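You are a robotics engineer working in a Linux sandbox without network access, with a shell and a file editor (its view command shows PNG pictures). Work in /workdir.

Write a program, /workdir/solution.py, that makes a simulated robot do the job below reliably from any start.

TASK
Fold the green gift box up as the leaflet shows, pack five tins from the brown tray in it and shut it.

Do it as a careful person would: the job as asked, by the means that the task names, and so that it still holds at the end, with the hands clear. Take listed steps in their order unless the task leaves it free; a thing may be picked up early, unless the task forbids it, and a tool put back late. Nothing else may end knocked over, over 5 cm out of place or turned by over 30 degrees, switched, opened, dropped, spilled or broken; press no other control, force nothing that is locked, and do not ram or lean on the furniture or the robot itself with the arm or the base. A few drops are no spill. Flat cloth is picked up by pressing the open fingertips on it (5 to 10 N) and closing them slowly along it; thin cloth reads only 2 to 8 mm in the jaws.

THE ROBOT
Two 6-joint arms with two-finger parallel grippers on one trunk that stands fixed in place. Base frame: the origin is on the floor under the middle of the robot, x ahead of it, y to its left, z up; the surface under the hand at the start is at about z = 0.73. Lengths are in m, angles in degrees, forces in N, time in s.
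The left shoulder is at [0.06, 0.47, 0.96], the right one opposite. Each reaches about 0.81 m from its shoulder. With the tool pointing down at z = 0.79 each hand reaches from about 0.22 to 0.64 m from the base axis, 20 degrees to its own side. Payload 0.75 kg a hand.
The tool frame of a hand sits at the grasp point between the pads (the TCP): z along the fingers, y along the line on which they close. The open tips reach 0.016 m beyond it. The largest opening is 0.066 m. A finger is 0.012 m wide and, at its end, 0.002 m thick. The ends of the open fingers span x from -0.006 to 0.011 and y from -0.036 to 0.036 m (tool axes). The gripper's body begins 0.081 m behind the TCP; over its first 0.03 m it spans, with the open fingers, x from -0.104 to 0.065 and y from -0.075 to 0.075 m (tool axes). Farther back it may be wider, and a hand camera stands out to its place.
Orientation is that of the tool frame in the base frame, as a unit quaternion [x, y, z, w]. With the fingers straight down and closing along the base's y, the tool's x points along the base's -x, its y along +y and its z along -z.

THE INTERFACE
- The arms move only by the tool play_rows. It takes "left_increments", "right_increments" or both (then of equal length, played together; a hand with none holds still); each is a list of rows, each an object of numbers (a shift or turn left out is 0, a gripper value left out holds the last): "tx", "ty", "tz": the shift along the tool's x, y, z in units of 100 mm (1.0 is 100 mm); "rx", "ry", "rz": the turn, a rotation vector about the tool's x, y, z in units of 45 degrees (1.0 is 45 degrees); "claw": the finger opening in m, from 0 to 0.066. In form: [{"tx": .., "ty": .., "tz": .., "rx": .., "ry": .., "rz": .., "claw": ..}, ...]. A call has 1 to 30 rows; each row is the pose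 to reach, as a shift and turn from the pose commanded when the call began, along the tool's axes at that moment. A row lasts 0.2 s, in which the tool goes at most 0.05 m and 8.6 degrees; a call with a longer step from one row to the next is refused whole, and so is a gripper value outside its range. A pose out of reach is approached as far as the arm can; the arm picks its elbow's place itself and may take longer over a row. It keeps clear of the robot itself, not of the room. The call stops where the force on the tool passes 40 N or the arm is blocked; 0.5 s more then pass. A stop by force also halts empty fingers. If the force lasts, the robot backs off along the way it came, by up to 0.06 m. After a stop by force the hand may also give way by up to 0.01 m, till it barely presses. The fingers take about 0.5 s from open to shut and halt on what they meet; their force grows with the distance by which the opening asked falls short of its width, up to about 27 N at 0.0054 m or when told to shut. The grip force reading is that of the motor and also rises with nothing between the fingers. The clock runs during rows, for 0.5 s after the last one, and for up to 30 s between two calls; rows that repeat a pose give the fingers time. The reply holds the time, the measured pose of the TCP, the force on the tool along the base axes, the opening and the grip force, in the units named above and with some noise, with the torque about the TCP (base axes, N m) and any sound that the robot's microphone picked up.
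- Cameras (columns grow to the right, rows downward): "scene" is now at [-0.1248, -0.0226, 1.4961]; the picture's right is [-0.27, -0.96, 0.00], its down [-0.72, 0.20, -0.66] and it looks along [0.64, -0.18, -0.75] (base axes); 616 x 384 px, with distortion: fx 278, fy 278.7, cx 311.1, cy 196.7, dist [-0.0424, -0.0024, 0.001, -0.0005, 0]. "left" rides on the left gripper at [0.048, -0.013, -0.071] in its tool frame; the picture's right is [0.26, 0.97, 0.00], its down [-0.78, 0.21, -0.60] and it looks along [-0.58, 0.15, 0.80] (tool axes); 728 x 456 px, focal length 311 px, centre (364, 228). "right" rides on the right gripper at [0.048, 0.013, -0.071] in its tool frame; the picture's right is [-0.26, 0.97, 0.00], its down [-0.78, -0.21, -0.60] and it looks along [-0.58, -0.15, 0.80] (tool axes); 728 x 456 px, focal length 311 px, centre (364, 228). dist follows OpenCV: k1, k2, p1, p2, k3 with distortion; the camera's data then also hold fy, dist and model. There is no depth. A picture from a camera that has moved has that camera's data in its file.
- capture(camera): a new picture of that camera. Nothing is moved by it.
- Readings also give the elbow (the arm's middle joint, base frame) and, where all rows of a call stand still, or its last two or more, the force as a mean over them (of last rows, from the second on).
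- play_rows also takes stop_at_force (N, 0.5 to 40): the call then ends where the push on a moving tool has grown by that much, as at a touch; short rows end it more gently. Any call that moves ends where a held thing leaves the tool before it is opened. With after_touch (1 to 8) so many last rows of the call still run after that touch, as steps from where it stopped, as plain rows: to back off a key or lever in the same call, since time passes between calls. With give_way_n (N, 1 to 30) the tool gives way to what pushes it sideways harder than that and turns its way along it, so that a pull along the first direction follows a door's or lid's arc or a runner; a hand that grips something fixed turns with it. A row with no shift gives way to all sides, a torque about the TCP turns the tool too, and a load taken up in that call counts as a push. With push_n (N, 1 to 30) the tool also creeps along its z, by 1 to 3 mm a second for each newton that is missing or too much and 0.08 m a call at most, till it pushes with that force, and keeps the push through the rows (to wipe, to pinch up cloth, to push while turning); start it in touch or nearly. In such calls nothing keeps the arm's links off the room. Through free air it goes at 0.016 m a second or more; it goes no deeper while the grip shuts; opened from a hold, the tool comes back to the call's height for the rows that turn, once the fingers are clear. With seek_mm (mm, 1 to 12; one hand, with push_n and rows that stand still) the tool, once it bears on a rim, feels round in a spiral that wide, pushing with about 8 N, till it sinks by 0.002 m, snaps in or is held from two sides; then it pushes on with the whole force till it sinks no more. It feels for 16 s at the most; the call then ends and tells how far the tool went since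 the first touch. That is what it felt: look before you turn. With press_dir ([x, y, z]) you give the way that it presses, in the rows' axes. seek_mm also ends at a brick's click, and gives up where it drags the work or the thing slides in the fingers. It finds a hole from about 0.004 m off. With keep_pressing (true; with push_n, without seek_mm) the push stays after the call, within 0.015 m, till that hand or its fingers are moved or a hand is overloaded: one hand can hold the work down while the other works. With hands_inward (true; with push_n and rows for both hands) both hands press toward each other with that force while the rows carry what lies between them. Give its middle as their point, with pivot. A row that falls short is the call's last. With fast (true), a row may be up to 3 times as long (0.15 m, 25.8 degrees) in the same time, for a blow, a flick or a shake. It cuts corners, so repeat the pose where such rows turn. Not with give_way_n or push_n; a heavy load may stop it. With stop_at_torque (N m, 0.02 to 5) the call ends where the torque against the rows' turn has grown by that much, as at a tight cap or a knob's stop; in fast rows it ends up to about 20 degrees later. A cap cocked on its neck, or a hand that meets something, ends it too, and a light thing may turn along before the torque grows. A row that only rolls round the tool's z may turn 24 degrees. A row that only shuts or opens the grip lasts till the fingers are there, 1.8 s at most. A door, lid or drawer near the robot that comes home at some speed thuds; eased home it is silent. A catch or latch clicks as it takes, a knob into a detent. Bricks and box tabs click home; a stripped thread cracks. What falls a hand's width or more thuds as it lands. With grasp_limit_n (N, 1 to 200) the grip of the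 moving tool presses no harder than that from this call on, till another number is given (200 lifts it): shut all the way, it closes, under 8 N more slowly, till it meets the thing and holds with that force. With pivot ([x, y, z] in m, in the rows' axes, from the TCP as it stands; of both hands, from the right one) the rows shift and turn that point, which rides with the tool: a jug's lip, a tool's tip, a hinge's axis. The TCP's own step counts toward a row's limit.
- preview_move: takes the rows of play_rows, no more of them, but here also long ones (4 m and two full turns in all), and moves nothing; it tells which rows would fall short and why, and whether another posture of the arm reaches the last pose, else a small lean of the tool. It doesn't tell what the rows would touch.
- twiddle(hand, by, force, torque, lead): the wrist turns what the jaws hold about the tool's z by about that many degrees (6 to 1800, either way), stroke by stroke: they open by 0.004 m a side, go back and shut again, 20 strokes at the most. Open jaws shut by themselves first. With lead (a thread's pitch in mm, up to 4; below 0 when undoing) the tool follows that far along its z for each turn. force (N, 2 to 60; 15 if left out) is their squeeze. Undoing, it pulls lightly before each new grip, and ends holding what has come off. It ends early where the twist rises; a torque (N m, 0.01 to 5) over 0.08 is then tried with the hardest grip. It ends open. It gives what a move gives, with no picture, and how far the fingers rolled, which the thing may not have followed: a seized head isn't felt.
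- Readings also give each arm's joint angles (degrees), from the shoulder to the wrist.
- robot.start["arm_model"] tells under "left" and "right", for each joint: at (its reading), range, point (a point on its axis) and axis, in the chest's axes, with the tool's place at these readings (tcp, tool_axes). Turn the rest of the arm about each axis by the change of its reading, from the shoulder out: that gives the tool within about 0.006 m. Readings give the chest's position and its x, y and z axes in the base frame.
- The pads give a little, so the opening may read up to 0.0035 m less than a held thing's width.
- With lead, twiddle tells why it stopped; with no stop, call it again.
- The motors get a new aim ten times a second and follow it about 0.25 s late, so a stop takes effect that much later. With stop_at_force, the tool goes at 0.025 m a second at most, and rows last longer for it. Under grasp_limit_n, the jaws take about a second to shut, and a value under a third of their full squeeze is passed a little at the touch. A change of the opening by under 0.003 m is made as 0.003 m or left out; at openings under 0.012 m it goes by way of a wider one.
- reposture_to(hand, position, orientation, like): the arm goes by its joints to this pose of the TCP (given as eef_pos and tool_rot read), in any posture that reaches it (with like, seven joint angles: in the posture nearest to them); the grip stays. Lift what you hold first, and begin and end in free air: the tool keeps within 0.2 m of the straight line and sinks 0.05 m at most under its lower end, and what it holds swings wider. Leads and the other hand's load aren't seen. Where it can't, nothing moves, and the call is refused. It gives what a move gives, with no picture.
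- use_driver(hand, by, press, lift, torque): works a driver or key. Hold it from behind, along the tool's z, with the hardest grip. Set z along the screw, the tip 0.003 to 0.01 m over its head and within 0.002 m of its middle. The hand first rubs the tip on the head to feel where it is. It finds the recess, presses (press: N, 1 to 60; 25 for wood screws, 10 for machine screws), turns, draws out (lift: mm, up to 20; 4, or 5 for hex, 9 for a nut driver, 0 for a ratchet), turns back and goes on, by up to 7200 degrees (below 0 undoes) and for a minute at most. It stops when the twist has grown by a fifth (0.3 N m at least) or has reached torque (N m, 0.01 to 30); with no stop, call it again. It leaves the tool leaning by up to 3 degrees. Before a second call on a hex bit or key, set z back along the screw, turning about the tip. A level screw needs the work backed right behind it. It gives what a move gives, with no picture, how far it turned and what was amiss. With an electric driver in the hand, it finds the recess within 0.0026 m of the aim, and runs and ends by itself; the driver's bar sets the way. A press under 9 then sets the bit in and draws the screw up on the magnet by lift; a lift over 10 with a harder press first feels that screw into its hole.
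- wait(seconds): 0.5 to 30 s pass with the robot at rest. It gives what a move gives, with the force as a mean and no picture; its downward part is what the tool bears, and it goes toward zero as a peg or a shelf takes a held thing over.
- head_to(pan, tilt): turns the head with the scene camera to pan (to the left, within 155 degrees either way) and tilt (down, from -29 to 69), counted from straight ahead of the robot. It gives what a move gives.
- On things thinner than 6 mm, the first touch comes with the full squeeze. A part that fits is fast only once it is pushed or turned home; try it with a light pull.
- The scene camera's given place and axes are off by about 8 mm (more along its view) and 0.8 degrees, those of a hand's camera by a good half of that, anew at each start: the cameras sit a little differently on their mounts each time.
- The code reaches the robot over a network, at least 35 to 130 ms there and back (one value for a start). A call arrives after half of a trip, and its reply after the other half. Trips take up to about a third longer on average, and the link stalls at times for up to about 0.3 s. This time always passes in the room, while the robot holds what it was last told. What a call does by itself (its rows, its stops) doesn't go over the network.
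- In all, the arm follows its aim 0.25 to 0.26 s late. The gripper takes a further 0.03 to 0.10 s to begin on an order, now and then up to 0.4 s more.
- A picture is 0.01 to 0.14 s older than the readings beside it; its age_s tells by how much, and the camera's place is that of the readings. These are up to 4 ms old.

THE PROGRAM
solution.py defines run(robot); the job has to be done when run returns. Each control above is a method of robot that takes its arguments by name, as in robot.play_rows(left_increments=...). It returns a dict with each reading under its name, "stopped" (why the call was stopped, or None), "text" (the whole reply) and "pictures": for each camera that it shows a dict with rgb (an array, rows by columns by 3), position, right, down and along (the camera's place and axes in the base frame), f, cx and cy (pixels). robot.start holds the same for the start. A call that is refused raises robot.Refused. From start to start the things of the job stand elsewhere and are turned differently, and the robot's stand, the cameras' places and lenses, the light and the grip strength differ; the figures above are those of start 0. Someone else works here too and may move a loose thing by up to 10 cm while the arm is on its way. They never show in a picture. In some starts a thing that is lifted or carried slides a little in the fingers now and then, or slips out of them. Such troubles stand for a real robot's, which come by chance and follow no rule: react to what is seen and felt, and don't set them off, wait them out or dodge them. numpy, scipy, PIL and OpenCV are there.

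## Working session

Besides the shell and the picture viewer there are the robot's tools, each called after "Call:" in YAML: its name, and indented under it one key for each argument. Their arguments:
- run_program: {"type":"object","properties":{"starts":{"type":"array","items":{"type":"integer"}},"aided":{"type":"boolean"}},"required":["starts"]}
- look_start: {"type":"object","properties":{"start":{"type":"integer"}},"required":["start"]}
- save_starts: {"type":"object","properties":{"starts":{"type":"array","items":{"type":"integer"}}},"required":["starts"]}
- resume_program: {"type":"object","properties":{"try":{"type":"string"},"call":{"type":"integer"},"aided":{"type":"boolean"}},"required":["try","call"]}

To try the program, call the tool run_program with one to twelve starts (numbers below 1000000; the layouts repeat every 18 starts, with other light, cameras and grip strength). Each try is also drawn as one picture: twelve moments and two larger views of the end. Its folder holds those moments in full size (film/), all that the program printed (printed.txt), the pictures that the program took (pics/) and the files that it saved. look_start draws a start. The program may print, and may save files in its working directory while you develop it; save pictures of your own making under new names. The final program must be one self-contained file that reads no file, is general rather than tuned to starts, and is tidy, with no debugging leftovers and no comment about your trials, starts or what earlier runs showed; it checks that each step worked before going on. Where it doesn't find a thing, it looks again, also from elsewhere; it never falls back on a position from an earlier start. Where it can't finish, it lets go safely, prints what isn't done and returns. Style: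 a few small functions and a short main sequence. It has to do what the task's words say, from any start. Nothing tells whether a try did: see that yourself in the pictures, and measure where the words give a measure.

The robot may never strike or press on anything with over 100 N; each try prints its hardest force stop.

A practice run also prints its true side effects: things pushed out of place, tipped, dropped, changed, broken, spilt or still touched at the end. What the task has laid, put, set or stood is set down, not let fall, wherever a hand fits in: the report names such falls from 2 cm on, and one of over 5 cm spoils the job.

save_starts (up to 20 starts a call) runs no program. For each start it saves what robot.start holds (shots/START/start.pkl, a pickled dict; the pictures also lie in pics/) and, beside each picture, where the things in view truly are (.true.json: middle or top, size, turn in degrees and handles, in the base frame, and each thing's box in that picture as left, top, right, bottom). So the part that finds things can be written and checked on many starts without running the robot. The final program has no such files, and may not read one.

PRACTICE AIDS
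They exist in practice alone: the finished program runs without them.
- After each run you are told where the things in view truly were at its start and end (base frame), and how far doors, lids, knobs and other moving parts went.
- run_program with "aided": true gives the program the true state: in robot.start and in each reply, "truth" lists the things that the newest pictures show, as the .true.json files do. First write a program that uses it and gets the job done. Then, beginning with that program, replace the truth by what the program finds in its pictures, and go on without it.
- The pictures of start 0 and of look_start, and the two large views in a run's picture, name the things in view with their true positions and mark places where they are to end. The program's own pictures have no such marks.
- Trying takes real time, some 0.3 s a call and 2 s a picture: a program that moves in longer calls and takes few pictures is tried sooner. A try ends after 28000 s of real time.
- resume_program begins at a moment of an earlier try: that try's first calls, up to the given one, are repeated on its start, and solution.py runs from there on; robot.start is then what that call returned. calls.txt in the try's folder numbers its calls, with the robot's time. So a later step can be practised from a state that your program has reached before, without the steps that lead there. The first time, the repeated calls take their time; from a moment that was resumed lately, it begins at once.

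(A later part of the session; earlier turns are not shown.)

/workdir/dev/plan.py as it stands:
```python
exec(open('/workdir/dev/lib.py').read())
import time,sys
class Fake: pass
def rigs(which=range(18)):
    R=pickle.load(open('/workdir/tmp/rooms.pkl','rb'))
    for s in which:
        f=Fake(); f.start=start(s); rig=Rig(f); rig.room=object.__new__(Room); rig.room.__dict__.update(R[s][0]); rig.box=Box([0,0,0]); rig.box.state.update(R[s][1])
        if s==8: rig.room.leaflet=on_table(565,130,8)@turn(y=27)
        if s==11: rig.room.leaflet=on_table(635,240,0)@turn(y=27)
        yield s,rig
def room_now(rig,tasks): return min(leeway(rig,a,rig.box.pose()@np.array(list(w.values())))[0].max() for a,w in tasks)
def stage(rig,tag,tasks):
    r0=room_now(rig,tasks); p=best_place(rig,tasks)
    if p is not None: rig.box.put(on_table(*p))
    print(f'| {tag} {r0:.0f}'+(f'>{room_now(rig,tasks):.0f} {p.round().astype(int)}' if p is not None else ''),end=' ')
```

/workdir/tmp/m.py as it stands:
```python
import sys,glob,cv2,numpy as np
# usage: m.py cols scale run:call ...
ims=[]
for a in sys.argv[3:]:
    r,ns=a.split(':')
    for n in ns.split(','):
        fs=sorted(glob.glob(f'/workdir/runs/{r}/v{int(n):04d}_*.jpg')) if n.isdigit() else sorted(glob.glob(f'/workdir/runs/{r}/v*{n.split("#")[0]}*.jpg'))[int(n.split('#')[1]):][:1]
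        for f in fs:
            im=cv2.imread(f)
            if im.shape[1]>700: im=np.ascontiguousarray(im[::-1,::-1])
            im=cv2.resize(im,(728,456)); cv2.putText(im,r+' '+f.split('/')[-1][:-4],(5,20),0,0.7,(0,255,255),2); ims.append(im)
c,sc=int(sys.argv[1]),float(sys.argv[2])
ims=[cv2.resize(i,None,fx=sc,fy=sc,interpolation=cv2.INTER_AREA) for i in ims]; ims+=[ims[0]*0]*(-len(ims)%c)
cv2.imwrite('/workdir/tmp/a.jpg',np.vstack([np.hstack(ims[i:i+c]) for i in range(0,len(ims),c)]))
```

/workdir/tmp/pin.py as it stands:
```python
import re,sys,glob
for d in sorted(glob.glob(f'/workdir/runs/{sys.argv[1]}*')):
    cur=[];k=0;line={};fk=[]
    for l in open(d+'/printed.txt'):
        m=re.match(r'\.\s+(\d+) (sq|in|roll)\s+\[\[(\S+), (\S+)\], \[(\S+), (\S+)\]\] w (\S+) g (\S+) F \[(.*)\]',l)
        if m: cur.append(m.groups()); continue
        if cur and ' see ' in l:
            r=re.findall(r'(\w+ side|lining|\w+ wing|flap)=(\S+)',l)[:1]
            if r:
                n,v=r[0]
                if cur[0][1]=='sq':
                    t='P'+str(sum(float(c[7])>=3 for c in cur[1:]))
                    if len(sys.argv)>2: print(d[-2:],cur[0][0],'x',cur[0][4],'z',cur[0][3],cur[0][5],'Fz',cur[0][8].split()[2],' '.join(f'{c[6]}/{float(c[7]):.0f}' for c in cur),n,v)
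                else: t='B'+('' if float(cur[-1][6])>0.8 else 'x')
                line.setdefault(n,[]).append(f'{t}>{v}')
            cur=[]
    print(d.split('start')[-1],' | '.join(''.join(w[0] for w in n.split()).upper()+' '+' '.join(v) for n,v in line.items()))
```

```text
truly, at the start (base frame, m): green gift box middle [0.473, 0.271, 0.731], turned 22.0 degrees; tin middle [0.384, -0.14, 0.749], turned -96.0 degrees; green gift box inside top [0.473, 0.273, 0.733], turned 22.0 degrees; tin middle [0.414, -0.205, 0.749], turned -71.0 degrees; tin middle [0.456, -0.147, 0.749], turned -46.0 degrees; tin middle [0.343, -0.198, 0.749], turned -121.0 degrees; tin middle [0.313, -0.133, 0.749], turned -146.0 degrees; brown tray middle [0.381, -0.17, 0.737], turned -96.0 degrees; green gift box left front ear middle [0.414, 0.12, 0.731], turned to -0.0 degrees (shut 90.0, open 0.0); green gift box left side middle [0.37, 0.229, 0.731], turned to 0.0 degrees (shut 90.0, open 0.0); green gift box front wall middle [0.517, 0.163, 0.731], turned to -0.0 degrees (shut 90.0, open 0.0); green gift box wall top middle [0.527, 0.136, 0.731], turned to -0.0 degrees (shut 90.0, open 0.0); green gift box left back ear middle [0.327, 0.337, 0.731], turned to 0.0 degrees (shut 90.0, open 0.0); green gift box inner wall middle [0.538, 0.11, 0.731], turned to 0.0 degrees (shut 90.0, open 0.0); green gift box back wall middle [0.43, 0.379, 0.731], turned to -0.0 degrees (shut 90.0, open 0.0); green gift box right front ear middle [0.621, 0.203, 0.731], turned to -0.0 degrees (shut 90.0, open 0.0)
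truly, at the end (base frame, m): green gift box middle [0.469, 0.263, 0.732], turned 23.0 degrees; tin middle [0.384, -0.14, 0.749], turned -96.0 degrees; green gift box inside top [0.468, 0.264, 0.733], turned 23.0 degrees; tin middle [0.414, -0.205, 0.749], turned -71.0 degrees; tin middle [0.456, -0.147, 0.749], turned -46.0 degrees; tin middle [0.343, -0.198, 0.749], turned -121.0 degrees; tin middle [0.313, -0.133, 0.749], turned -146.0 degrees; green gift box left lid wing middle [0.287, 0.437, 0.74], turned to 25.0 degrees (shut 90.0, open 0.0); green gift box lid middle [0.38, 0.473, 0.731], turned to 0.0 degrees (shut 90.0, open 0.0); green gift box left back ear middle [0.322, 0.327, 0.74], turned to 0.0 degrees (shut 90.0, open 0.0); green gift box lid flap middle [0.338, 0.571, 0.732], turned to 0.1 degrees (shut 90.0, open 0.0); green gift box back wall middle [0.423, 0.37, 0.732], turned to -0.0 degrees (shut 90.0, open 0.0); green gift box right lid wing middle [0.47, 0.515, 0.74], turned to 24.4 degrees (shut 90.0, open 0.0); green gift box right back ear middle [0.525, 0.413, 0.74], turned to 0.0 degrees (shut 90.0, open 0.0); green gift box left side middle [0.367, 0.22, 0.74], turned to 19.1 degrees (shut 90.0, open 0.0); green gift box right side middle [0.57, 0.306, 0.74], turned to 20.4 degrees (shut 90.0, open 0.0)
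truly, parts that move: green gift box left front ear turns from 90 (shut) to 0 (open) degrees: -0 at the start, -0 to -0 on the way, 0 at the end; green gift box left side turns from 90 (shut) to 0 (open) degrees: 0 at the start, 0 to 47.6 on the way, 19.1 at the end; green gift box front wall turns from 90 (shut) to 0 (open) degrees: -0 at the start, -0 to 0.1 on the way, 0.1 at the end; green gift box wall top turns from 90 (shut) to 0 (open) degrees: -0 at the start, -0 to -0 on the way, -0 at the end; green gift box left back ear turns from 90 (shut) to 0 (open) degrees: 0 at the start, 0 to 0 on the way, 0 at the end; green gift box inner wall turns from 90 (shut) to 0 (open) degrees: 0 at the start, 0 to 0 on the way, 0 at the end; green gift box back wall turns from 90 (shut) to 0 (open) degrees: -0 at the start, -0.1 to -0 on the way, -0 at the end; green gift box right front ear turns from 90 (shut) to 0 (open) degrees: -0 at the start, -0 to -0 on the way, 0 at the end
                                                                                                                                                                                                                                                                                                                                                                                                                                                                                                                                                                                                                                                                                                                                                                                                                                                                                                                                                                                                                                                                                                                                                                                                                                                                                                                                                                                                                                                             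                                                                                                                                                                                                                                                                                                                                                                                                                                                                                                                                                                                                                                                                                                                                                                                                                                                                                                                                                                                                                                                                                                                                     .
```

```bash
cd /workdir && python3 tmp/pin.py 067 v; grep -E '^(EXC|ATT)' runs/067_*/printed.txt | cut -c1-200
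```

```text
14 75 x 15.0 z -0.6 2.4 Fz 24 64.9/10 64.4/9 46.7/0 far side 0/0
14 92 x 12.1 z -0.4 2.3 Fz 21 62.2/9 59.7/10 58.7/16 57.5/13 47.8/4 far side 14/16
14 111 x 20.8 z 0.4 2.9 Fz 27 63.2/7 62.6/10 60.9/12 44.5/0 far wing 9/13
14 FS P1>0/0 P4>14/16 | FW P2>9/13
17 73 x 13.3 z 1.0 3.4 Fz 23 61.6/12 61.2/10 60.1/12 58.9/11 44.5/0 far side 15/16
17 93 x 21.5 z 1.3 3.4 Fz 23 62.4/13 61.6/11 60.1/13 43.7/0 far wing 9/12
17 111 x 13.3 z 0.5 3.3 Fz 24 62.8/10 62.4/12 61.2/15 59.7/12 45.6/0 near side 13/13
17 129 x 19.8 z 1.2 3.7 Fz 22 62.0/10 61.2/11 46.0/0 near wing 0/0
17 144 x 19.8 z 1.2 3.7 Fz 23 62.4/9 47.2/2 near wing 1/1
17 161 x 19.3 z 1.2 3.7 Fz 21 60.5/10 56.2/11 46.8/0 near wing 0/0
17 FS P3>15/16 | FW P2>9/12 | NS P3>13/13 | NW P1>0/0 P0>1/1 P1>0/0
21 76 x 14.3 z 0.3 2.5 Fz 21 63.6/12 62.2/11 61.2/12 59.8/11 51.3/5 far side 17/18
21 96 x 21.5 z -0.7 1.8 Fz 22 63.2/9 62.6/10 61.2/14 54.1/8 48.6/4 far wing 17/21
21 115 x 11.1 z 0.3 2.7 Fz 22 61.5/12 61.2/11 60.2/12 58.8/11 56.1/8 near side 20/19
21 134 x 17.7 z -0.0 2.3 Fz 23 61.9/12 61.5/11 59.8/15 57.8/10 53.7/8 near wing 26/25
21 FS P4>17/18 | FW P4>17/21 | NS P4>20/19 | NW P4>26/25
23 72 x 14.2 z -0.5 2.3 Fz 22 63.6/9 62.5/10 61.1/12 44.8/0 far side 5/6
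23 91 x 21.4 z 0.3 2.6 Fz 21 63.6/9 62.5/10 61.1/12 58.8/12 54.4/9 far wing 23/26
23 111 x 11.0 z 0.0 2.9 Fz 25 60.3/8 56.6/10 45.5/0 near side 0/0
23 125 x 11.9 z -0.9 1.8 Fz 23 62.5/10 60.3/10 near side 1/0
23 140 x 9.4 z -0.1 2.5 Fz 21 61.8/6 59.2/10 44.8/0 near side 1/0
23 158 x 15.3 z 0.6 2.8 Fz 22 63.6/10 63.3/10 62.5/13 61.1/11 56.2/7 lining 13/12
23 FS P2>5/6 | FW P4>23/26 | NS P1>0/0 P1>1/0 P1>1/0 | L P4>13/12
t3 75 x 21.3 z -0.9 1.5 Fz 22 63.7/9 63.5/10 61.9/13 51.3/8 44.2/0 far wing 10/16
t3 95 x 12.1 z 0.1 2.8 Fz 24 62.8/10 62.6/10 61.4/13 60.0/11 54.7/8 near side 18/19
t3 115 x 18.5 z -0.5 1.8 Fz 25 60.7/10 60.5/9 59.1/12 56.8/12 52.4/9 near wing 26/25
3 FW P3>10/16 | NS P4>18/19 | NW P4>26/25
32 76 x 13.5 z -0.9 1.9 Fz 21 64.1/9 63.8/9 62.6/12 61.1/11 57.6/7 far side 17/21
32 93 x 20.7 z 0.0 2.4 Fz 21 62.3/10 61.8/10 60.4/13 57.7/11 53.6/8 far wing 25/24
32 FS P4>17/21 | FW P4>25/24
35 73 x 13.3 z 0.6 2.9 Fz 22 63.4/11 63.2/10 62.2/14 60.5/12 53.1/8 far side 19/20
35 92 x 20.3 z 1.1 3.2 Fz 25 63.4/11 62.8/11 61.3/12 58.6/11 51.4/9 far wing 16/24
35 112 x 12.0 z 0.1 2.7 Fz 25 61.1/11 60.9/11 60.1/14 58.8/11 56.5/8 near side 16/19
35 132 x 19.3 z 0.9 3.3 Fz 27 61.9/12 61.5/11 59.8/13 57.5/11 53.6/9 near wing 21/25
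35 FS P4>19/20 | FW P4>16/24 | NS P4>16/19 | NW P4>21/25
t5 69 x 13.2 z -0.7 1.9 Fz 18 63.1/10 60.4/10 58.8/12 45.2/0 far side 2/2
t5 88 x 20.9 z 0.6 2.7 Fz 15 63.4/10 61.7/10 60.2/13 44.4/0 far wing 5/6
t5 107 x 10.4 z -0.2 2.6 Fz 22 60.0/7 55.0/10 44.6/0 near side 1/0
t5 120 x 10.3 z -1.0 1.7 Fz 20 61.8/9 48.1/0 near side 1/1
t5 135 x 10.7 z -0.1 2.5 Fz 17 61.3/9 53.8/10 45.4/0 near side 1/1
t5 153 x 14.7 z 0.3 2.4 Fz 20 63.1/10 62.8/10 61.9/13 54.6/7 50.0/9 lining 10/11
5 FS P2>2/2 | FW P2>5/6 | NS P1>1/0 P0>1/1 P1>1/1 | L P4>10/11
runs/067_start23/printed.txt:ATTEMPT FAILED 127 the left arm: stopped in row 10 (left hand): the force on the tool passed its limit at 40 N (the readings are from after the stop); the commanded pose i
```

```bash
cd /workdir; grep -E ' (sq|see|choose) ' runs/067_start5/printed.txt | sed -n '15,32p' | cut -c1-150; echo; grep -E ' (sq|see|choose) ' runs/067_start17/printed.txt | sed -n '23,42p' | cut -c1-150; echo;  grep -E ' (sq|see|choose) ' runs/060_start5/printed.txt | grep -B2 -A5 ' 139 sq'| cut -c1-150
```

```text
. choose left 11  room 17.0 [ 4. 62. 18.]
. 99 see [340. 321.  27.] 
.  107 sq     [[-49.5, -0.2], [10.4, 2.6]] w 60.0 g 7.1 F [-6  1 22] 
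.  108 sq     [[-41.9, 4.7], [13.1, 2.5]] w 55.0 g 10.3 F [-12   2  21] 
.  109 sq     [[-28.6, 12.1], [15.0, 2.5]] w 44.6 g 0.0 F [-9  1 21] 
 114 see [350. 328.  29.] near side=1/0
. choose left 5  room 16.0 [-0. 51. 23.]
.  120 sq     [[-51.5, -1.0], [10.3, 1.7]] w 61.8 g 9.2 F [-4 -1 20] 
.  121 sq     [[-29.1, 4.0], [19.0, 2.0]] w 48.1 g 0.0 F [-6  0 15] 
 126 see [358. 339.  29.] near side=1/1
. choose left 8  room 15.0 [ 5. 59. 23.]
. 129 see [358. 339.  29.] 
.  135 sq     [[-50.5, -0.1], [10.7, 2.5]] w 61.3 g 9.3 F [-2 -3 17] 
.  136 sq     [[-35.3, 4.9], [18.5, 2.6]] w 53.8 g 9.9 F [-8  2 14] 
.  137 sq     [[-22.3, 12.5], [22.1, 2.8]] w 45.4 g 0.0 F [-10   1  14] 
 142 see [380. 353.  32.] near side=1/1
. choose left 3  room 10.0 [ -9.  68. -56.]
. 145 see [380. 353.  32.] 

 120 see [459. 259.  24.] near side=13/13
. choose left 10  room 14.0 [10. 55. 48.]
. 123 see [459. 260.  24.] 
.  129 sq     [[-42.2, 1.2], [19.8, 3.7]] w 62.0 g 10.0 F [-6  0 22] 
.  130 sq     [[-38.6, 6.0], [22.6, 3.6]] w 61.2 g 11.2 F [-13   0  18] 
.  131 sq     [[-24.0, 13.9], [20.9, 4.0]] w 46.0 g 0.0 F [-8  0  8] 
 136 see [470. 260.  24.] near wing=0/0
. choose left 9  room 12.0 [11. 54. 54.]
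. 139 see [470. 260.  24.] 
.  144 sq     [[-42.5, 1.2], [19.8, 3.7]] w 62.4 g 9.3 F [-9  1 23] 
.  145 sq     [[-24.8, 5.1], [22.4, 3.8]] w 47.2 g 2.4 F [-9  0  9] 
 150 see [483. 263.  23.] near wing=1/1
. choose left 9  room 10.0 [12. 53. 61.]
. 153 see [483. 262.  23.] 
.  161 sq     [[-41.1, 1.2], [19.3, 3.7]] w 60.5 g 9.7 F [-5  0 21] 
.  162 sq     [[-28.7, 5.1], [27.5, 3.7]] w 56.2 g 10.8 F [-9  0 11] 
.  163 sq     [[-15.8, 13.1], [30.1, 4.0]] w 46.8 g 0.1 F [-8 -1  6] 
 168 see [494. 257.  19.] near wing=0/0

. choose left 9  room 22.0 [ 6. 59. 27.]
. 133 see [369. 339.  26.] 
.  139 sq     [[-49.6, -0.1], [12.9, 2.5]] w 62.6 g 9.7 F [-2  0 22] 
.  140 sq     [[-48.6, 8.6], [13.3, 2.6]] w 62.2 g 10.3 F [-6  4 24] 
.  141 sq     [[-46.5, 16.9], [13.3, 3.0]] w 61.4 g 9.6 F [-8  4 25] 
.  142 sq     [[-41.4, 27.0], [13.6, 3.1]] w 60.0 g 10.2 F [-12   4  31] 
.  143 sq     [[-33.4, 36.3], [11.1, 3.3]] w 55.3 g 8.3 F [-13   4  29] 
 148 see [372. 339.  26.] near side=22/20
```

```bash
cd /workdir && python3 tmp/m.py 2 0.9 060_start7:114,94 && cat tmp/t11.py tmp/t3.py | head -70
```

```text
exec(open('/workdir/dev/lib.py').read())
def load(run,mark):
    st=pickle.load(open(glob.glob(f'/workdir/runs/{run}')[0]+f'/state_{mark}.pkl','rb'))
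    rig=object.__new__(Rig); rig.arms=[object.__new__(Arm),object.__new__(Arm)]; rig.left,rig.right=rig.arms
    for a,d in zip(rig.arms,st['arms']): a.__dict__.update(d)
    for k,v in st['rig'].items():
        if isinstance(v,tuple) and len(v)==3 and isinstance(v[0],str):
            o=object.__new__(globals()[v[1]]); o.__dict__.update(v[2]); v=o
        setattr(rig,k,v)
    return rig
if __name__=='__main__':
  for s in (0,13,3):
    rig=load(f'055_start{s}','ears')
    for a in rig.arms:
        q=a.solve(hand(350,100*a.side,TABLE+20,0)); print(a.name,apply(a.nominal(q),(0,0,-120))-apply(a.pose(q),(0,0,-120)))
    for place in ((316,52,7),(380,150,0))[:2 if s==0 else 0]:
        rig.box.state.update(zip(PLACE,place)); print(place)
        for g,w in curl_ways(rig.box).items():
            room,first=leeway(rig,rig.right,rig.box.pose()@np.array([w]))
            q=rig.right.solve(rig.box.pose()@g.clamp(17))
            if q is None: continue
            rig.right.q=q; rig.right.width=9
            r=leeway(rig,rig.left,rig.box.pose()@np.array(list(CREST_PRESSES.values())),alone=False)[0].max(0).reshape(3,4,2,2)
            print(room.max().round(),'by lean 22,12,30,36: u50',r[:,:,0].max((0,2)).round(),'u68',r[:,:,1].max((0,2)).round(),'by aside',r[:,0,1].round().tolist())
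exec(open('/workdir/dev/plan.py').read())
out={}
for s,rig in rigs(map(int,sys.argv[1:])):
    t=time.time(); print(s,end=' '); B=rig.box; L,R=rig.arms
    def panel(n,to): stage(rig,n[0]+n.split()[-1][0],[(L,bend_ways(B,n)),(L,pinch_ways(B,n))]); B.state[n]=to
    for n in sorted(SIDES,key=lambda n:-room_for(rig,L,bend_ways(B,n))): panel(n,82)
    for n in EARS: stage(rig,'e',[(R,FRONT_HOLDS),(L,ear_ways(B,n))]); B.state[n]=80
    panel('lining',54)
    stage(rig,'curl',[(L,INSIDE_HOLDS),(R,curl_ways(B)),(L,CREST_PRESSES)])
    L.q=L.solve(parked(L)); R.q=R.solve(parked(R)); g,q=choose(rig,R,sparing(rig,R,curl_ways(B),CREST_PRESSES)); R.q=R.solve(B.pose()@g.clamp(17),q); R.width=9
    print('crest',round(room_for(rig,L,CREST_PRESSES,False)),choose(rig,L,CREST_PRESSES)[0],end=' '); R.q=R.solve(parked(R))
    B.state.update(front=90,rim=90,lining=90)
    for n in ('far wing','near wing','flap'): panel(n,92)
    stage(rig,'back',[(R,BOTTOM_HOLDS),(L,back_ways(B))])
    def both(a,b):
        w,q=choose(rig,R,a); R.q=R.solve(B.pose()@a[w][1],q); r=leeway(rig,L,B.pose()@np.array(list(b.values())),False)[0].max(); R.q=R.solve(parked(R)); print(f'({r:.0f})',end=' ')
    L.q=L.solve(parked(L))
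    try: both(BOTTOM_HOLDS,back_ways(B))
    except Exception as e: print(e,end='')
    B.state['back']=40
    stage(rig,'lid',[(R,RIM_HOLDS),(L,lid_ways(B))]); both(RIM_HOLDS,lid_ways(B))
    print(round(time.time()-t))
```

View /workdir/tmp/a.jpg

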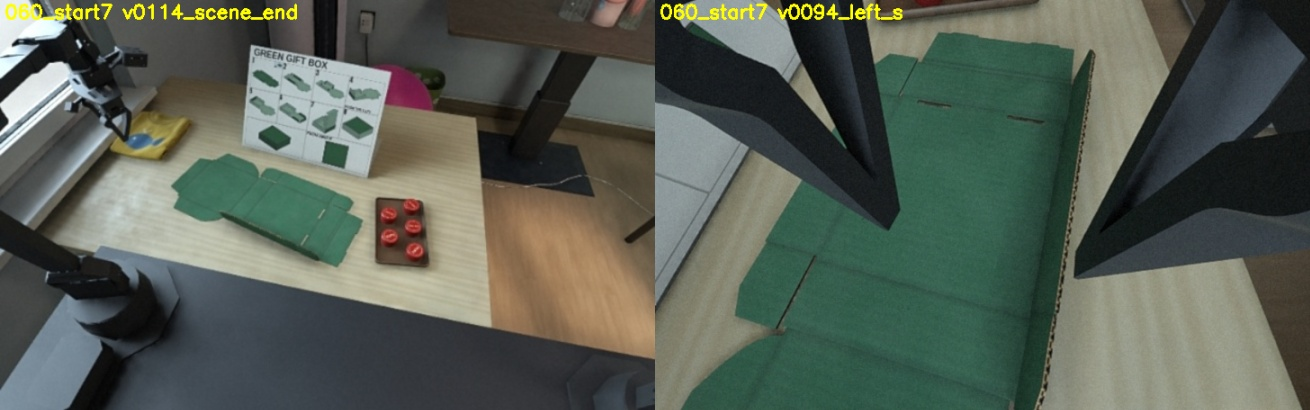

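```bash
cd /workdir && cat dev/plan.py && sed -n '/MARK tins/,$p' runs/060_start1/printed.txt | cut -c1-170 | head -60
```

```text
exec(open('/workdir/dev/lib.py').read())
import time,sys
class Fake: pass
def rigs(which=range(18)):
    R=pickle.load(open('/workdir/tmp/rooms.pkl','rb'))
    for s in which:
        f=Fake(); f.start=start(s); rig=Rig(f); rig.room=object.__new__(Room); rig.room.__dict__.update(R[s][0]); rig.box=Box([0,0,0]); rig.box.state.update(R[s][1])
        if s==8: rig.room.leaflet=on_table(565,130,8)@turn(y=27)
        if s==11: rig.room.leaflet=on_table(635,240,0)@turn(y=27)
        yield s,rig
def room_now(rig,tasks): return min(leeway(rig,a,rig.box.pose()@np.array(list(w.values())))[0].max() for a,w in tasks)
def stage(rig,tag,tasks):
    r0=room_now(rig,tasks); p=best_place(rig,tasks)
    if p is not None: rig.box.put(on_table(*p))
    print(f'| {tag} {r0:.0f}'+(f'>{room_now(rig,tasks):.0f} {p.round().astype(int)}' if p is not None else ''),end=' ')
MARK tins call 675 t 1200.2
. 676 see [318.  75.   6.] 
. choose right 3 (35, -87, 90, -35, 50) room 19.0 [ 39.  44. -74.]
 679 see [319.  75.   6.] err [1.5 1.2 0.4] mis [1.5] far back ear=90/84
. choose left 2 (-30, 90, 22) room 14.0 [-28.  52. -78.]
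.  686 l      [-24, -33, 129, 1, 1, 0] w 9.9 g 0.3 F [-4  9  1] 
.  686 lid    [41, -88, 54, -4, -1, -2] w 19.8 g 0.1 F [ 0 -1 13] 
.  688 l      [-24, -52, 97, 1, 0, 0] w 9.9 g 0.0 F [-5  9  2] 
.  688 lid    [40, -113, 75, -5, 6, 5] w 20.1 g 0.1 F [ 4  6 -5] 
 690 see [317.  74.   7.] lid=73/73
.  691 lid    [25, -84, 72, 0, -4, -1] w 20.1 g 0.1 F [-7 -9  3] 
.  692 l      [-31, -62, 90, 4, -4, 12] w 9.9 g 0.0 F [-8 15 18] 
.  692 lid    [28, -87, 72, 3, -7, -1] w 20.1 g 0.0 F [-6 -9  3] 
.  694 l      [-28, -70, 90, 7, -9, 25] w 9.9 g 0.1 F [-8 16 26] 
.  694 lid    [39, -123, 157, -6, 3, 2] w 20.1 g 0.0 F [ 2  2 -5] 
ATTEMPT FAILED 695 the left arm: stopped in row 3 (left hand): the force on the tool passed its limit at 40 N (the readings are from after the stop); the commanded pose i
698 back [0.325, 0.06, 0.731] 10.0 0 BW=90 FW=89 IW=90 LLW=98 LS=89 L=76 LF=94 RLW=90 RS=89 WT=89
  shut? 8.784810126582279 179.89144412626845
 707 see [394. 139.  -2.] back=28/34 lid=39/32 far back ear=91/84
. choose right 1 (-35, -87, 90, -35, 50) room 14.0 [ 31.  40. -54.]
 710 see [392. 139.  -1.] rim=84/89 far back ear=90/84
. choose left 6 (30, 90, 32) room 21.0 [-34.  73. -81.]
.  717 l      [22, -43, 135, -2, -6, 5] w 10.3 g 0.9 F [-9  6  4] 
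.  717 lid    [-24, -90, 54, 1, -3, -2] w 19.8 g 0.0 F [ 0 -1 15] 
.  719 l      [22, -60, 104, -3, -6, 5] w 9.9 g 0.0 F [-8  6  4] 
.  719 lid    [-27, -115, 72, -2, 4, 2] w 19.8 g 0.0 F [ 8  9 -5] 
 721 see [418. 127. -15.] err [0.2 1.1 0.9] mis [15.1] lid=74/105 flap=74/81 near back ear=83/169 near wing=100/108 far back ear=90/172 far wing=91/100
.  722 lid    [-24, -81, 72, 1, -1, -1] w 19.8 g 0.1 F [-5 -8  3] 
.  723 l      [19, -54, 86, -2, -8, 6] w 9.9 g 0.1 F [-8  6  4] 
.  723 lid    [-24, -81, 71, 2, -1, -2] w 19.8 g 0.1 F [-5 -8  4] 
.  725 l      [20, -57, 76, -1, -10, 10] w 9.9 g 0.1 F [-10   7   8] 
.  725 lid    [-27, -124, 160, -2, 2, 4] w 19.8 g 0.1 F [ 7 10 -4] 
.  727 lid    [20, -60, 68, -1, -12, 13] w 9.9 g 0.1 F [-5  2 21] 
732 back [0.423, 0.124, 0.731] -16.0 0 FW=90 IW=101 LLW=99 LS=88 L=72 LF=68 RBE=104 RLW=91 RS=88 WT=78
  shut? 4.659090909090909 179.33512589359086
 741 see [419. 130. -15.] err [1.  2.7 0.8] mis [1.3] back=35/42 lid=80/72 near back ear=83/104
. choose right 4 (0, -87, 90, -35, 50) room 13.0 [ 23.  36. -38.]
 744 see [419. 128. -15.] rim=84/78
. choose left 10 (55, 90, 32) room 10.0 [-32.  81. -92.]
.  750 l      [61, -37, 134, 1, 0, 3] w 9.9 g 0.0 F [-8  5  3] 
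.  750 lid    [11, -89, 54, 1, -2, -2] w 20.1 g 0.4 F [ 2  3 14] 
.  752 l      [51, -56, 102, 1, -1, 3] w 9.9 g 0.1 F [-10   9   3] 
.  752 lid    [8, -113, 75, -2, 5, 5] w 19.8 g 0.0 F [ 7  9 -6] 
 754 see [419. 128. -15.] err [0.6 1.3 0.5] mis [9.4] rim=84/78 lid=75/97 far back ear=90/172 far wing=91/100
.  755 lid    [12, -81, 71, 2, -2, -1] w 19.8 g 0.0 F [ -8 -10   2] 
.  756 l      [51, -63, 84, 1, -2, 5] w 9.9 g 0.2 F [-10   9   5] 
.  756 lid    [12, -81, 71, 2, -1, -1] w 19.8 g 0.0 F [-7 -8  2] 
.  758 l      [52, -66, 75, 2, -3, 9] w 9.9 g 0.2 F [-10   8   6] 
.  758 lid    [8, -124, 158, -2, 3, 2] w 19.8 g 0.1 F [ 7  7 -5] 
.  760 lid    [53, -68, 65, 3, -5, 9] w 9.9 g 0.2 F [ 7 -5 18] 
765 back [0.422, 0.125, 0.731] -16.0 0 FW=90 IW=103 LLW=99 LS=88 L=72 LF=74 RBE=104 RLW=91 RS=88 WT=76
  shut? 4.076923076923077 179.04874153120076
 774 see [420. 133. -16.] err [3.1 4.8 0.1] mis [1.3] back=40/42 lid=76/72 flap=68/74 near back ear=83/104
. choose right 4 (0, -87, 90, -35, 50) room 13.0 [ 22.  36. -36.]
 777 see [419. 130. -15.] rim=84/76 lining=96/103 flap=68/74
. choose left 10 (55, 90, 32) room 10.0 [-32.  81. -92.]
.  783 l      [61, -36, 132, 1, 0, 2] w 10.6 g 0.3 F [-10   8   1] 
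.  783 lid    [11, -88, 55, 1, -1, -1] w 20.1 g 0.4 F [ 3  3 13] 
.  785 l      [50, -55, 101, 1, -1, 2] w 10.6 g 0.7 F [-10   8   4] 
.  785 lid    [8, -113, 73, -2, 6, 3] w 19.8 g 0.1 F [ 8 10 -5] 
```

```bash
cd /workdir && python3 tmp/m.py 3 0.85 060_start1:678,679,689,696,697,698
```

```text
(no output)
```

View /workdir/tmp/a.jpg

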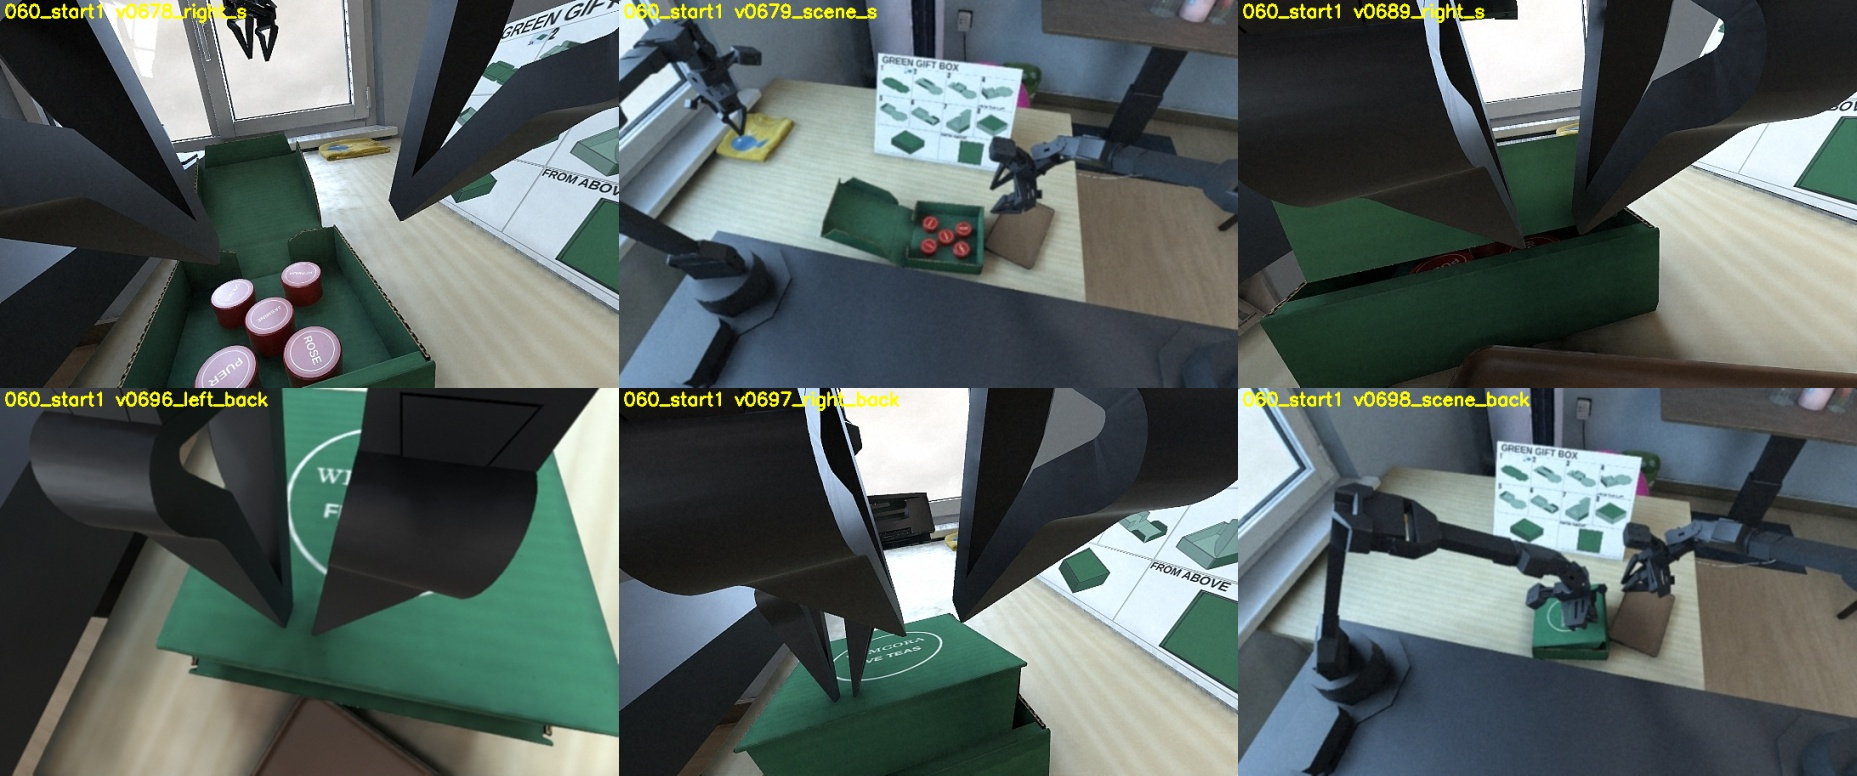

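```bash
cd /workdir && ls runs/060_start3/film | tail -4; python3 - <<'EOF'
import cv2,glob,numpy as np
ims=[]
for s in (3,9,12,17):
    im=cv2.imread(f'runs/060_start{s}/film.png'); h,w=im.shape[:2]; print(im.shape); ims.append(im[int(h*0.56):])
im=np.vstack([np.hstack(ims[:2]),np.hstack(ims[2:])]); cv2.imwrite('tmp/a.jpg',cv2.resize(im,None,fx=1900/im.shape[1],fy=1900/im.shape[1],interpolation=cv2.INTER_AREA))
EOF
for s in 3 9 12 17; do echo == $s; sed -n '/MARK tins/,$p' runs/060_start$s/printed.txt | cut -c1-120 | grep -E ' (l|lid) |see|choose' | head -16 | grep -v 'see.*] $'; done
```

```text
08_1262s.png
09_1322s.png
10_1352s.png
11_1424s.png
(1000, 1280, 3)
(1000, 1280, 3)
(1000, 1280, 3)
(1000, 1280, 3)
== 3
 811 see [317.  25. -17.] near wing=99/90
. choose right 1 (35, -87, 105, -35, 50) room 11.0 [ 44.  33. -74.]
 814 see [316.  25. -17.] rim=84/89 near back ear=90/83 far back ear=89/84
. choose left 2 (-30, 90, 22) room 20.0 [-26.  59. -66.]
.  821 l      [-21, -31, 129, 3, 3, 0] w 10.6 g 0.3 F [-5  8  2] 
.  821 lid    [43, -84, 56, -2, 0, 0] w 20.0 g 0.1 F [ 0 -1 13] 
.  823 l      [-21, -50, 98, 3, 2, 1] w 10.6 g 0.0 F [-4  9  3] 
.  823 lid    [39, -112, 73, -5, 5, 3] w 20.0 g 0.0 F [ 5  6 -5] 
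 825 see [315.  25. -17.] rim=84/89 back=96/90 lid=65/71
.  826 lid    [44, -79, 72, -1, -2, -1] w 20.0 g 0.0 F [-6 -7  2] 
.  827 l      [-21, -57, 78, 3, 2, 0] w 10.6 g 0.2 F [-4  8  4] 
.  827 lid    [44, -79, 72, -1, -1, -1] w 20.0 g 0.1 F [-5 -7  2] 
.  829 l      [-21, -60, 65, 4, 2, 0] w 10.6 g 0.1 F [-5  8  4] 
.  829 lid    [42, -121, 157, -3, 3, 1] w 20.0 g 0.1 F [ 4  4 -6] 
.  831 lid    [-36, -58, 48, -1, 5, -7] w 10.6 g 0.4 F [ 1 -2  8] 
MARK lid call 844 t 1423.6
== 9
 635 see [318. 121.  -5.] lid=5/-1
. choose right 3 (-35, -87, 105, -35, 50) room 17.0 [ 38.  39. -67.]
. choose left 6 (30, 90, 32) room 19.0 [-34.  65. -53.]
.  645 l      [37, -33, 131, 3, 3, 0] w 9.5 g 0.0 F [-6  8  2] 
.  645 lid    [-28, -86, 55, -3, -2, -1] w 19.8 g 0.2 F [-1 -1 14] 
.  647 l      [37, -53, 99, 2, 2, 0] w 9.5 g 0.0 F [-6  7  3] 
.  647 lid    [-28, -113, 74, -3, 3, 4] w 19.8 g 0.0 F [ 6  9 -6] 
 649 see [316. 123.  -4.] lid=72/72
.  650 lid    [-24, -80, 72, 1, -3, -1] w 19.8 g 0.1 F [ -6 -10   3] 
.  651 l      [27, -61, 80, 3, 2, 1] w 9.5 g 0.2 F [-6  6  4] 
.  651 lid    [-25, -80, 72, 1, -2, -1] w 19.8 g 0.0 F [-5 -8  3] 
.  653 l      [27, -63, 67, 3, 0, 1] w 9.1 g 0.0 F [-5  6  3] 
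.  653 lid    [-28, -123, 158, -3, 2, 2] w 19.8 g 0.0 F [ 4  6 -5] 
.  655 lid    [23, -61, 50, -1, 3, -6] w 9.5 g 0.7 F [ 4 -3  9] 
MARK lid call 668 t 1279.3
== 12
. choose right 3 (35, -87, 90, -35, 50) room 17.0 [ 35.  42. -65.]
. choose left 2 (-30, 90, 22) room 23.0 [-27.  57. -70.]
.  691 l      [-23, -33, 129, 2, 1, 0] w 10.1 g 0.1 F [-6  8  0] 
.  691 lid    [44, -88, 54, -1, -1, -2] w 19.6 g 0.0 F [ 1  0 10] 
.  693 l      [-24, -51, 98, 1, 1, 0] w 10.1 g 0.0 F [-6  8  2] 
.  693 lid    [42, -110, 77, -3, 9, 7] w 19.6 g 0.1 F [ 9  7 -5] 
 695 see [361.  88.  -2.] err [0.3 1.5 0.4] mis [7.3] lid=74/72
.  696 lid    [28, -83, 73, 2, -3, 0] w 19.6 g 0.1 F [-8 -8  2] 
.  697 l      [-24, -58, 78, 1, 2, 1] w 10.1 g 0.1 F [-6  8  4] 
.  697 lid    [27, -82, 73, 2, -2, 0] w 19.6 g 0.2 F [-7 -9  2] 
.  699 l      [-24, -62, 66, 1, 1, 1] w 10.1 g 0.0 F [-4  7  3] 
.  699 lid    [42, -122, 162, -3, 5, 6] w 19.6 g 0.0 F [ 5  5 -4] 
.  701 lid    [-38, -60, 49, -3, 4, -6] w 10.3 g 0.4 F [ 1  0 10] 
MARK lid call 714 t 1265.9
== 17
 789 see [327.  35. -15.] err [4.2 2.2 1. ] mis [0.6] near wing=101/89
. choose right 1 (35, -87, 105, -35, 50) room 15.0 [ 43.  37. -76.]
 792 see [326.  34. -15.] err [3.3 1.5 0.8] mis [2.5] far back ear=93/84
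. choose left 2 (-30, 90, 22) room 20.0 [-26.  59. -68.]
.  799 l      [-32, -30, 123, 3, 4, -6] w 10.5 g 0.0 F [-5  9  3] 
.  799 lid    [48, -88, 55, 3, -3, -1] w 20.3 g 0.1 F [ 0  0 14] 
.  801 l      [-21, -48, 93, 4, 5, -5] w 10.5 g 0.0 F [-4  8  3] 
.  801 lid    [47, -115, 70, 2, 1, 0] w 20.7 g 0.0 F [ 6  7 -6] 
 803 see [326.  33. -15.] err [ 2.8  0.4 -0.2] mis [6.8] lid=75/73
.  804 lid    [48, -81, 69, 4, -4, -4] w 20.3 g 0.0 F [-6 -7  3] 
.  805 l      [-31, -53, 74, 4, 5, -3] w 10.5 g 0.0 F [-5 10  4] 
.  805 lid    [48, -81, 69, 3, -3, -4] w 20.3 g 0.0 F [-6 -6  3] 
.  807 l      [-31, -56, 62, 4, 5, -3] w 10.5 g 0.0 F [-4  8  3] 
.  807 lid    [46, -125, 153, 1, -1, -3] w 20.7 g 0.2 F [ 1  2 -5] 
.  809 lid    [-33, -56, 49, 2, 6, -6] w 10.5 g 0.3 F [ 2 -4 14] 
 823 see [324.  36. -14.] back=90/nan lid=87/nan
```

View /workdir/tmp/a.jpg

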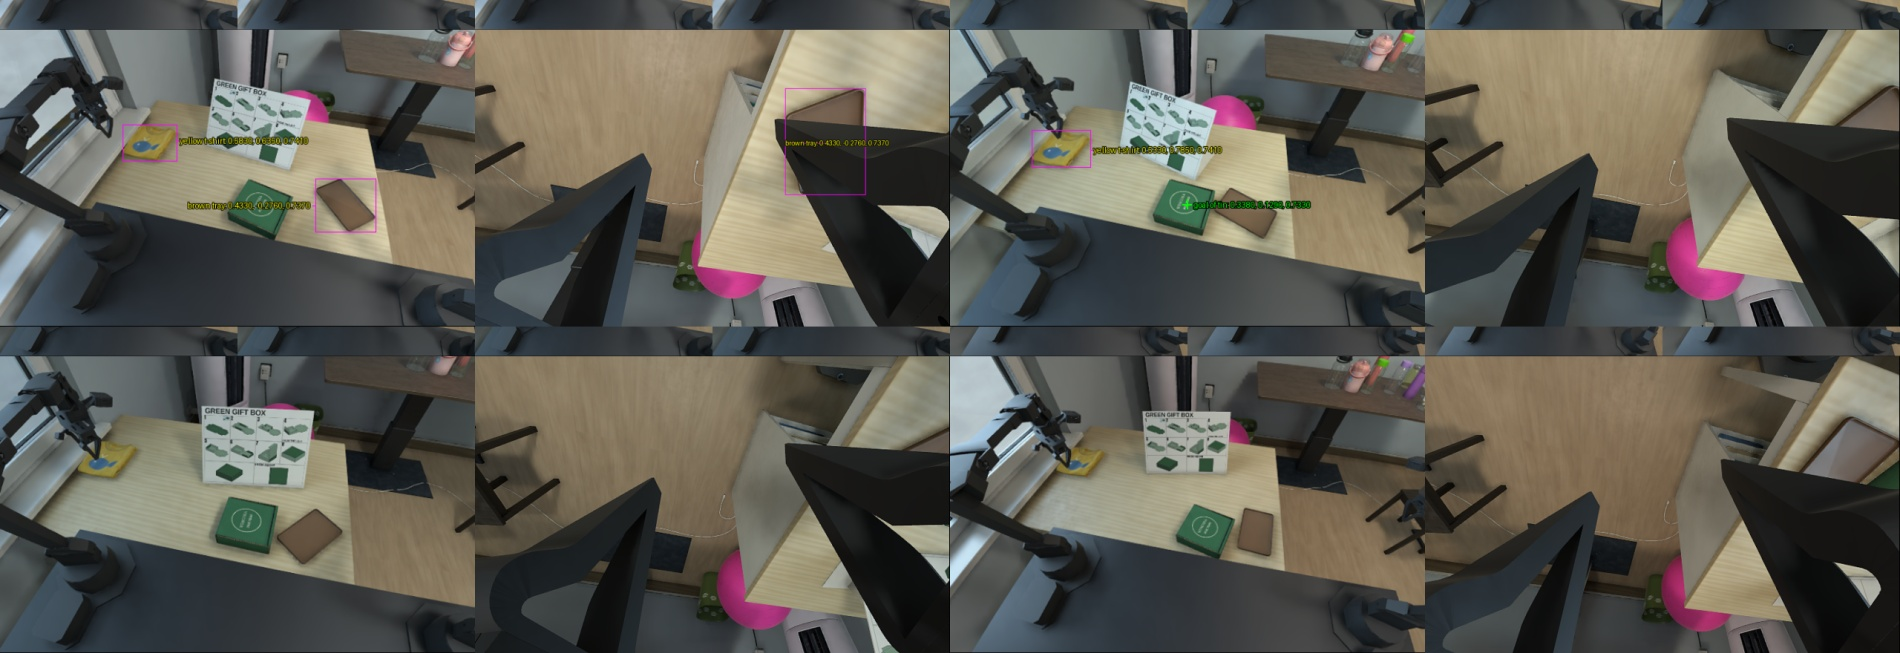

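```bash
cd /workdir; sed -n '/MARK wings/,/MARK flap/p' runs/060_start17/printed.txt | cut -c1-170 | head -24; echo; sed -n '/MARK ears/,/MARK front/p' runs/060_start17/printed.txt | cut -c1-130 | head -34
```

```text
MARK wings call 602 t 1043.9
 603 see [413.  92.  -2.] err [2.8 0.4 1. ] mis [0.5] 
. choose left 0  room 20.0 [  0.  53. -13.]
. 606 see [413.  92.  -2.] 
.  613 sq     [[-40.9, -0.1], [21.9, 2.7]] w 62.8 g 9.5 F [-5  2 27] 
.  614 sq     [[-40.1, 9.2], [21.6, 3.1]] w 62.0 g 10.8 F [-5  2 20] 
.  615 sq     [[-37.8, 16.9], [21.4, 3.2]] w 60.8 g 10.5 F [-5  3 25] 
.  616 sq     [[-32.3, 26.3], [19.8, 3.6]] w 56.9 g 12.0 F [-8  6 29] 
.  617 sq     [[-24.9, 34.1], [16.7, 3.7]] w 51.5 g 8.9 F [-9  8 30] 
 622 see [413.  82.  -2.] err [2.9 0.5 0.8] mis [0.2] flap=24/24
. choose left 2  room 13.0 [  0.  50. -16.]
. 625 see [412.  81.  -2.] 
.  628 in     [[-38.1, 0.6], [1.1, 9.6]] w 40.2 g 0.1 F [ 3  0 -2] 
Setback: the left arm: stopped in row 1 (left hand): the force on the tool passed its limit at 40 N (the readings are from after the stop); the commanded pose is now the 
632 back [0.415, 0.08, 0.732] -3.0 0 LBE=82 LLW=99 LS=89 LF=25 RBE=83 RLW=93 RS=89
 636 see [414.  77.  -2.] err [3.  1.4 0.7] mis [0.4] flap=44/25
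. choose left 0 (0, 15) room 24.0 [-2. 90. -6.]
 639 see [414.  80.  -2.] err [2.7 4.2 0.5] mis [0.2] flap=37/25
. choose left 2  room 13.0 [  0.  51. -16.]
 642 see [414.  76.  -2.] flap=32/25
.  643 in     [[-35.5, 4.3], [0.6, 12.7]] w 37.1 g 0.0 F [0 1 5] 
.  646 roll   [[11.8, 21.3], [13.2, 19.9]] w 2.0 g 24.8 F [-6  4  4] 
 652 see [415.  86.  -2.] flap=82/81
MARK flap call 652 t 1130.0

MARK ears call 267 t 493.1
. 268 see [315. 251.   5.] 
. choose left 3  room 11.0 [ -9.  67. -51.]
. 271 see [315. 251.   5.] 
.  279 sq     [[-47.3, 0.9], [18.1, 3.4]] w 65.5 g 12.0 F [  6 -10  22] 
.  280 sq     [[-46.8, 9.5], [18.0, 3.6]] w 65.1 g 11.1 F [ 6 -9 23] 
.  281 sq     [[-44.3, 18.3], [18.4, 3.6]] w 64.4 g 11.3 F [  7 -10  22] 
.  282 sq     [[-35.5, 24.9], [11.1, 3.9]] w 51.1 g 11.6 F [  7 -11  19] 
ATTEMPT FAILED 283 the left arm: stopped in row 12 (left hand): the held thing left the tool; the commanded pose is now the measur
 288 see [323. 267.  -1.] err [ 0.1 -2.9 -0. ] mis [0.2] lining=9/8
. choose left 1  room 11.0 [  0.  57. -53.]
.  291 in     [[-50.2, 0.3], [-13.4, 9.0]] w 37.8 g 0.1 F [-7 12  7] 
.  294 roll   [[-0.8, 40.8], [-0.8, 40.8]] w 0.0 g 19.9 F [ 7 -5 -6] 
 299 see [323. 292.  -1.] lining=10/9
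. choose left 3  room 17.0 [ -8.  65. -43.]
.  307 sq     [[-47.3, 1.0], [16.2, 3.5]] w 63.6 g 9.6 F [ 4 -7 21] 
.  308 sq     [[-46.0, 9.8], [16.5, 3.5]] w 62.8 g 10.7 F [ 6 -7 22] 
.  309 sq     [[-41.5, 16.6], [8.9, 4.3]] w 51.9 g 7.7 F [ 4 -8 14] 
.  310 sq     [[-33.7, 24.5], [11.4, 4.0]] w 49.5 g 11.9 F [ 6 -9 18] 
ATTEMPT FAILED 311 the left arm: stopped in row 9 (left hand): the held thing left the tool; the commanded pose is now the measure
 316 see [332. 303.  -4.] lining=13/15
. choose left 1  room 16.0 [  0.  55. -46.]
.  317 in     [[-49.1, 0.4], [-8.9, 9.8]] w 41.3 g 0.0 F [ 1 -3  6] 
.  320 roll   [[-7.7, 38.9], [-5.9, 38.0]] w 2.0 g 23.3 F [ 6 -4 -4] 
 325 see [331. 284.  -4.] lining=55/53
SLIDE [331.1 283.9  -3.7] -> [340. 116.  35.]
. choose left 2  room 24.0 [-0. 53. 75.]
. 328 see [330. 284.  -4.] 
.  331 in     [[-9.4, 31.4], [7.8, 34.3]] w 17.5 g 0.2 F [-7  2 -1] 
. 337 see [337. 119.  34.] 
. choose left 0 (0, 10, -105, -50) room 13.0 [ 63. -26. -39.]
 341 see [339. 118.  34.] err [ 3.4 -1.9  0.4] mis [0.3] 
. choose right 0  room 11.0 [-15.  42.  36.]
 348 see [338. 120.  34.] err [ 2.8 -0.6  0.5] mis [0.4] 
```

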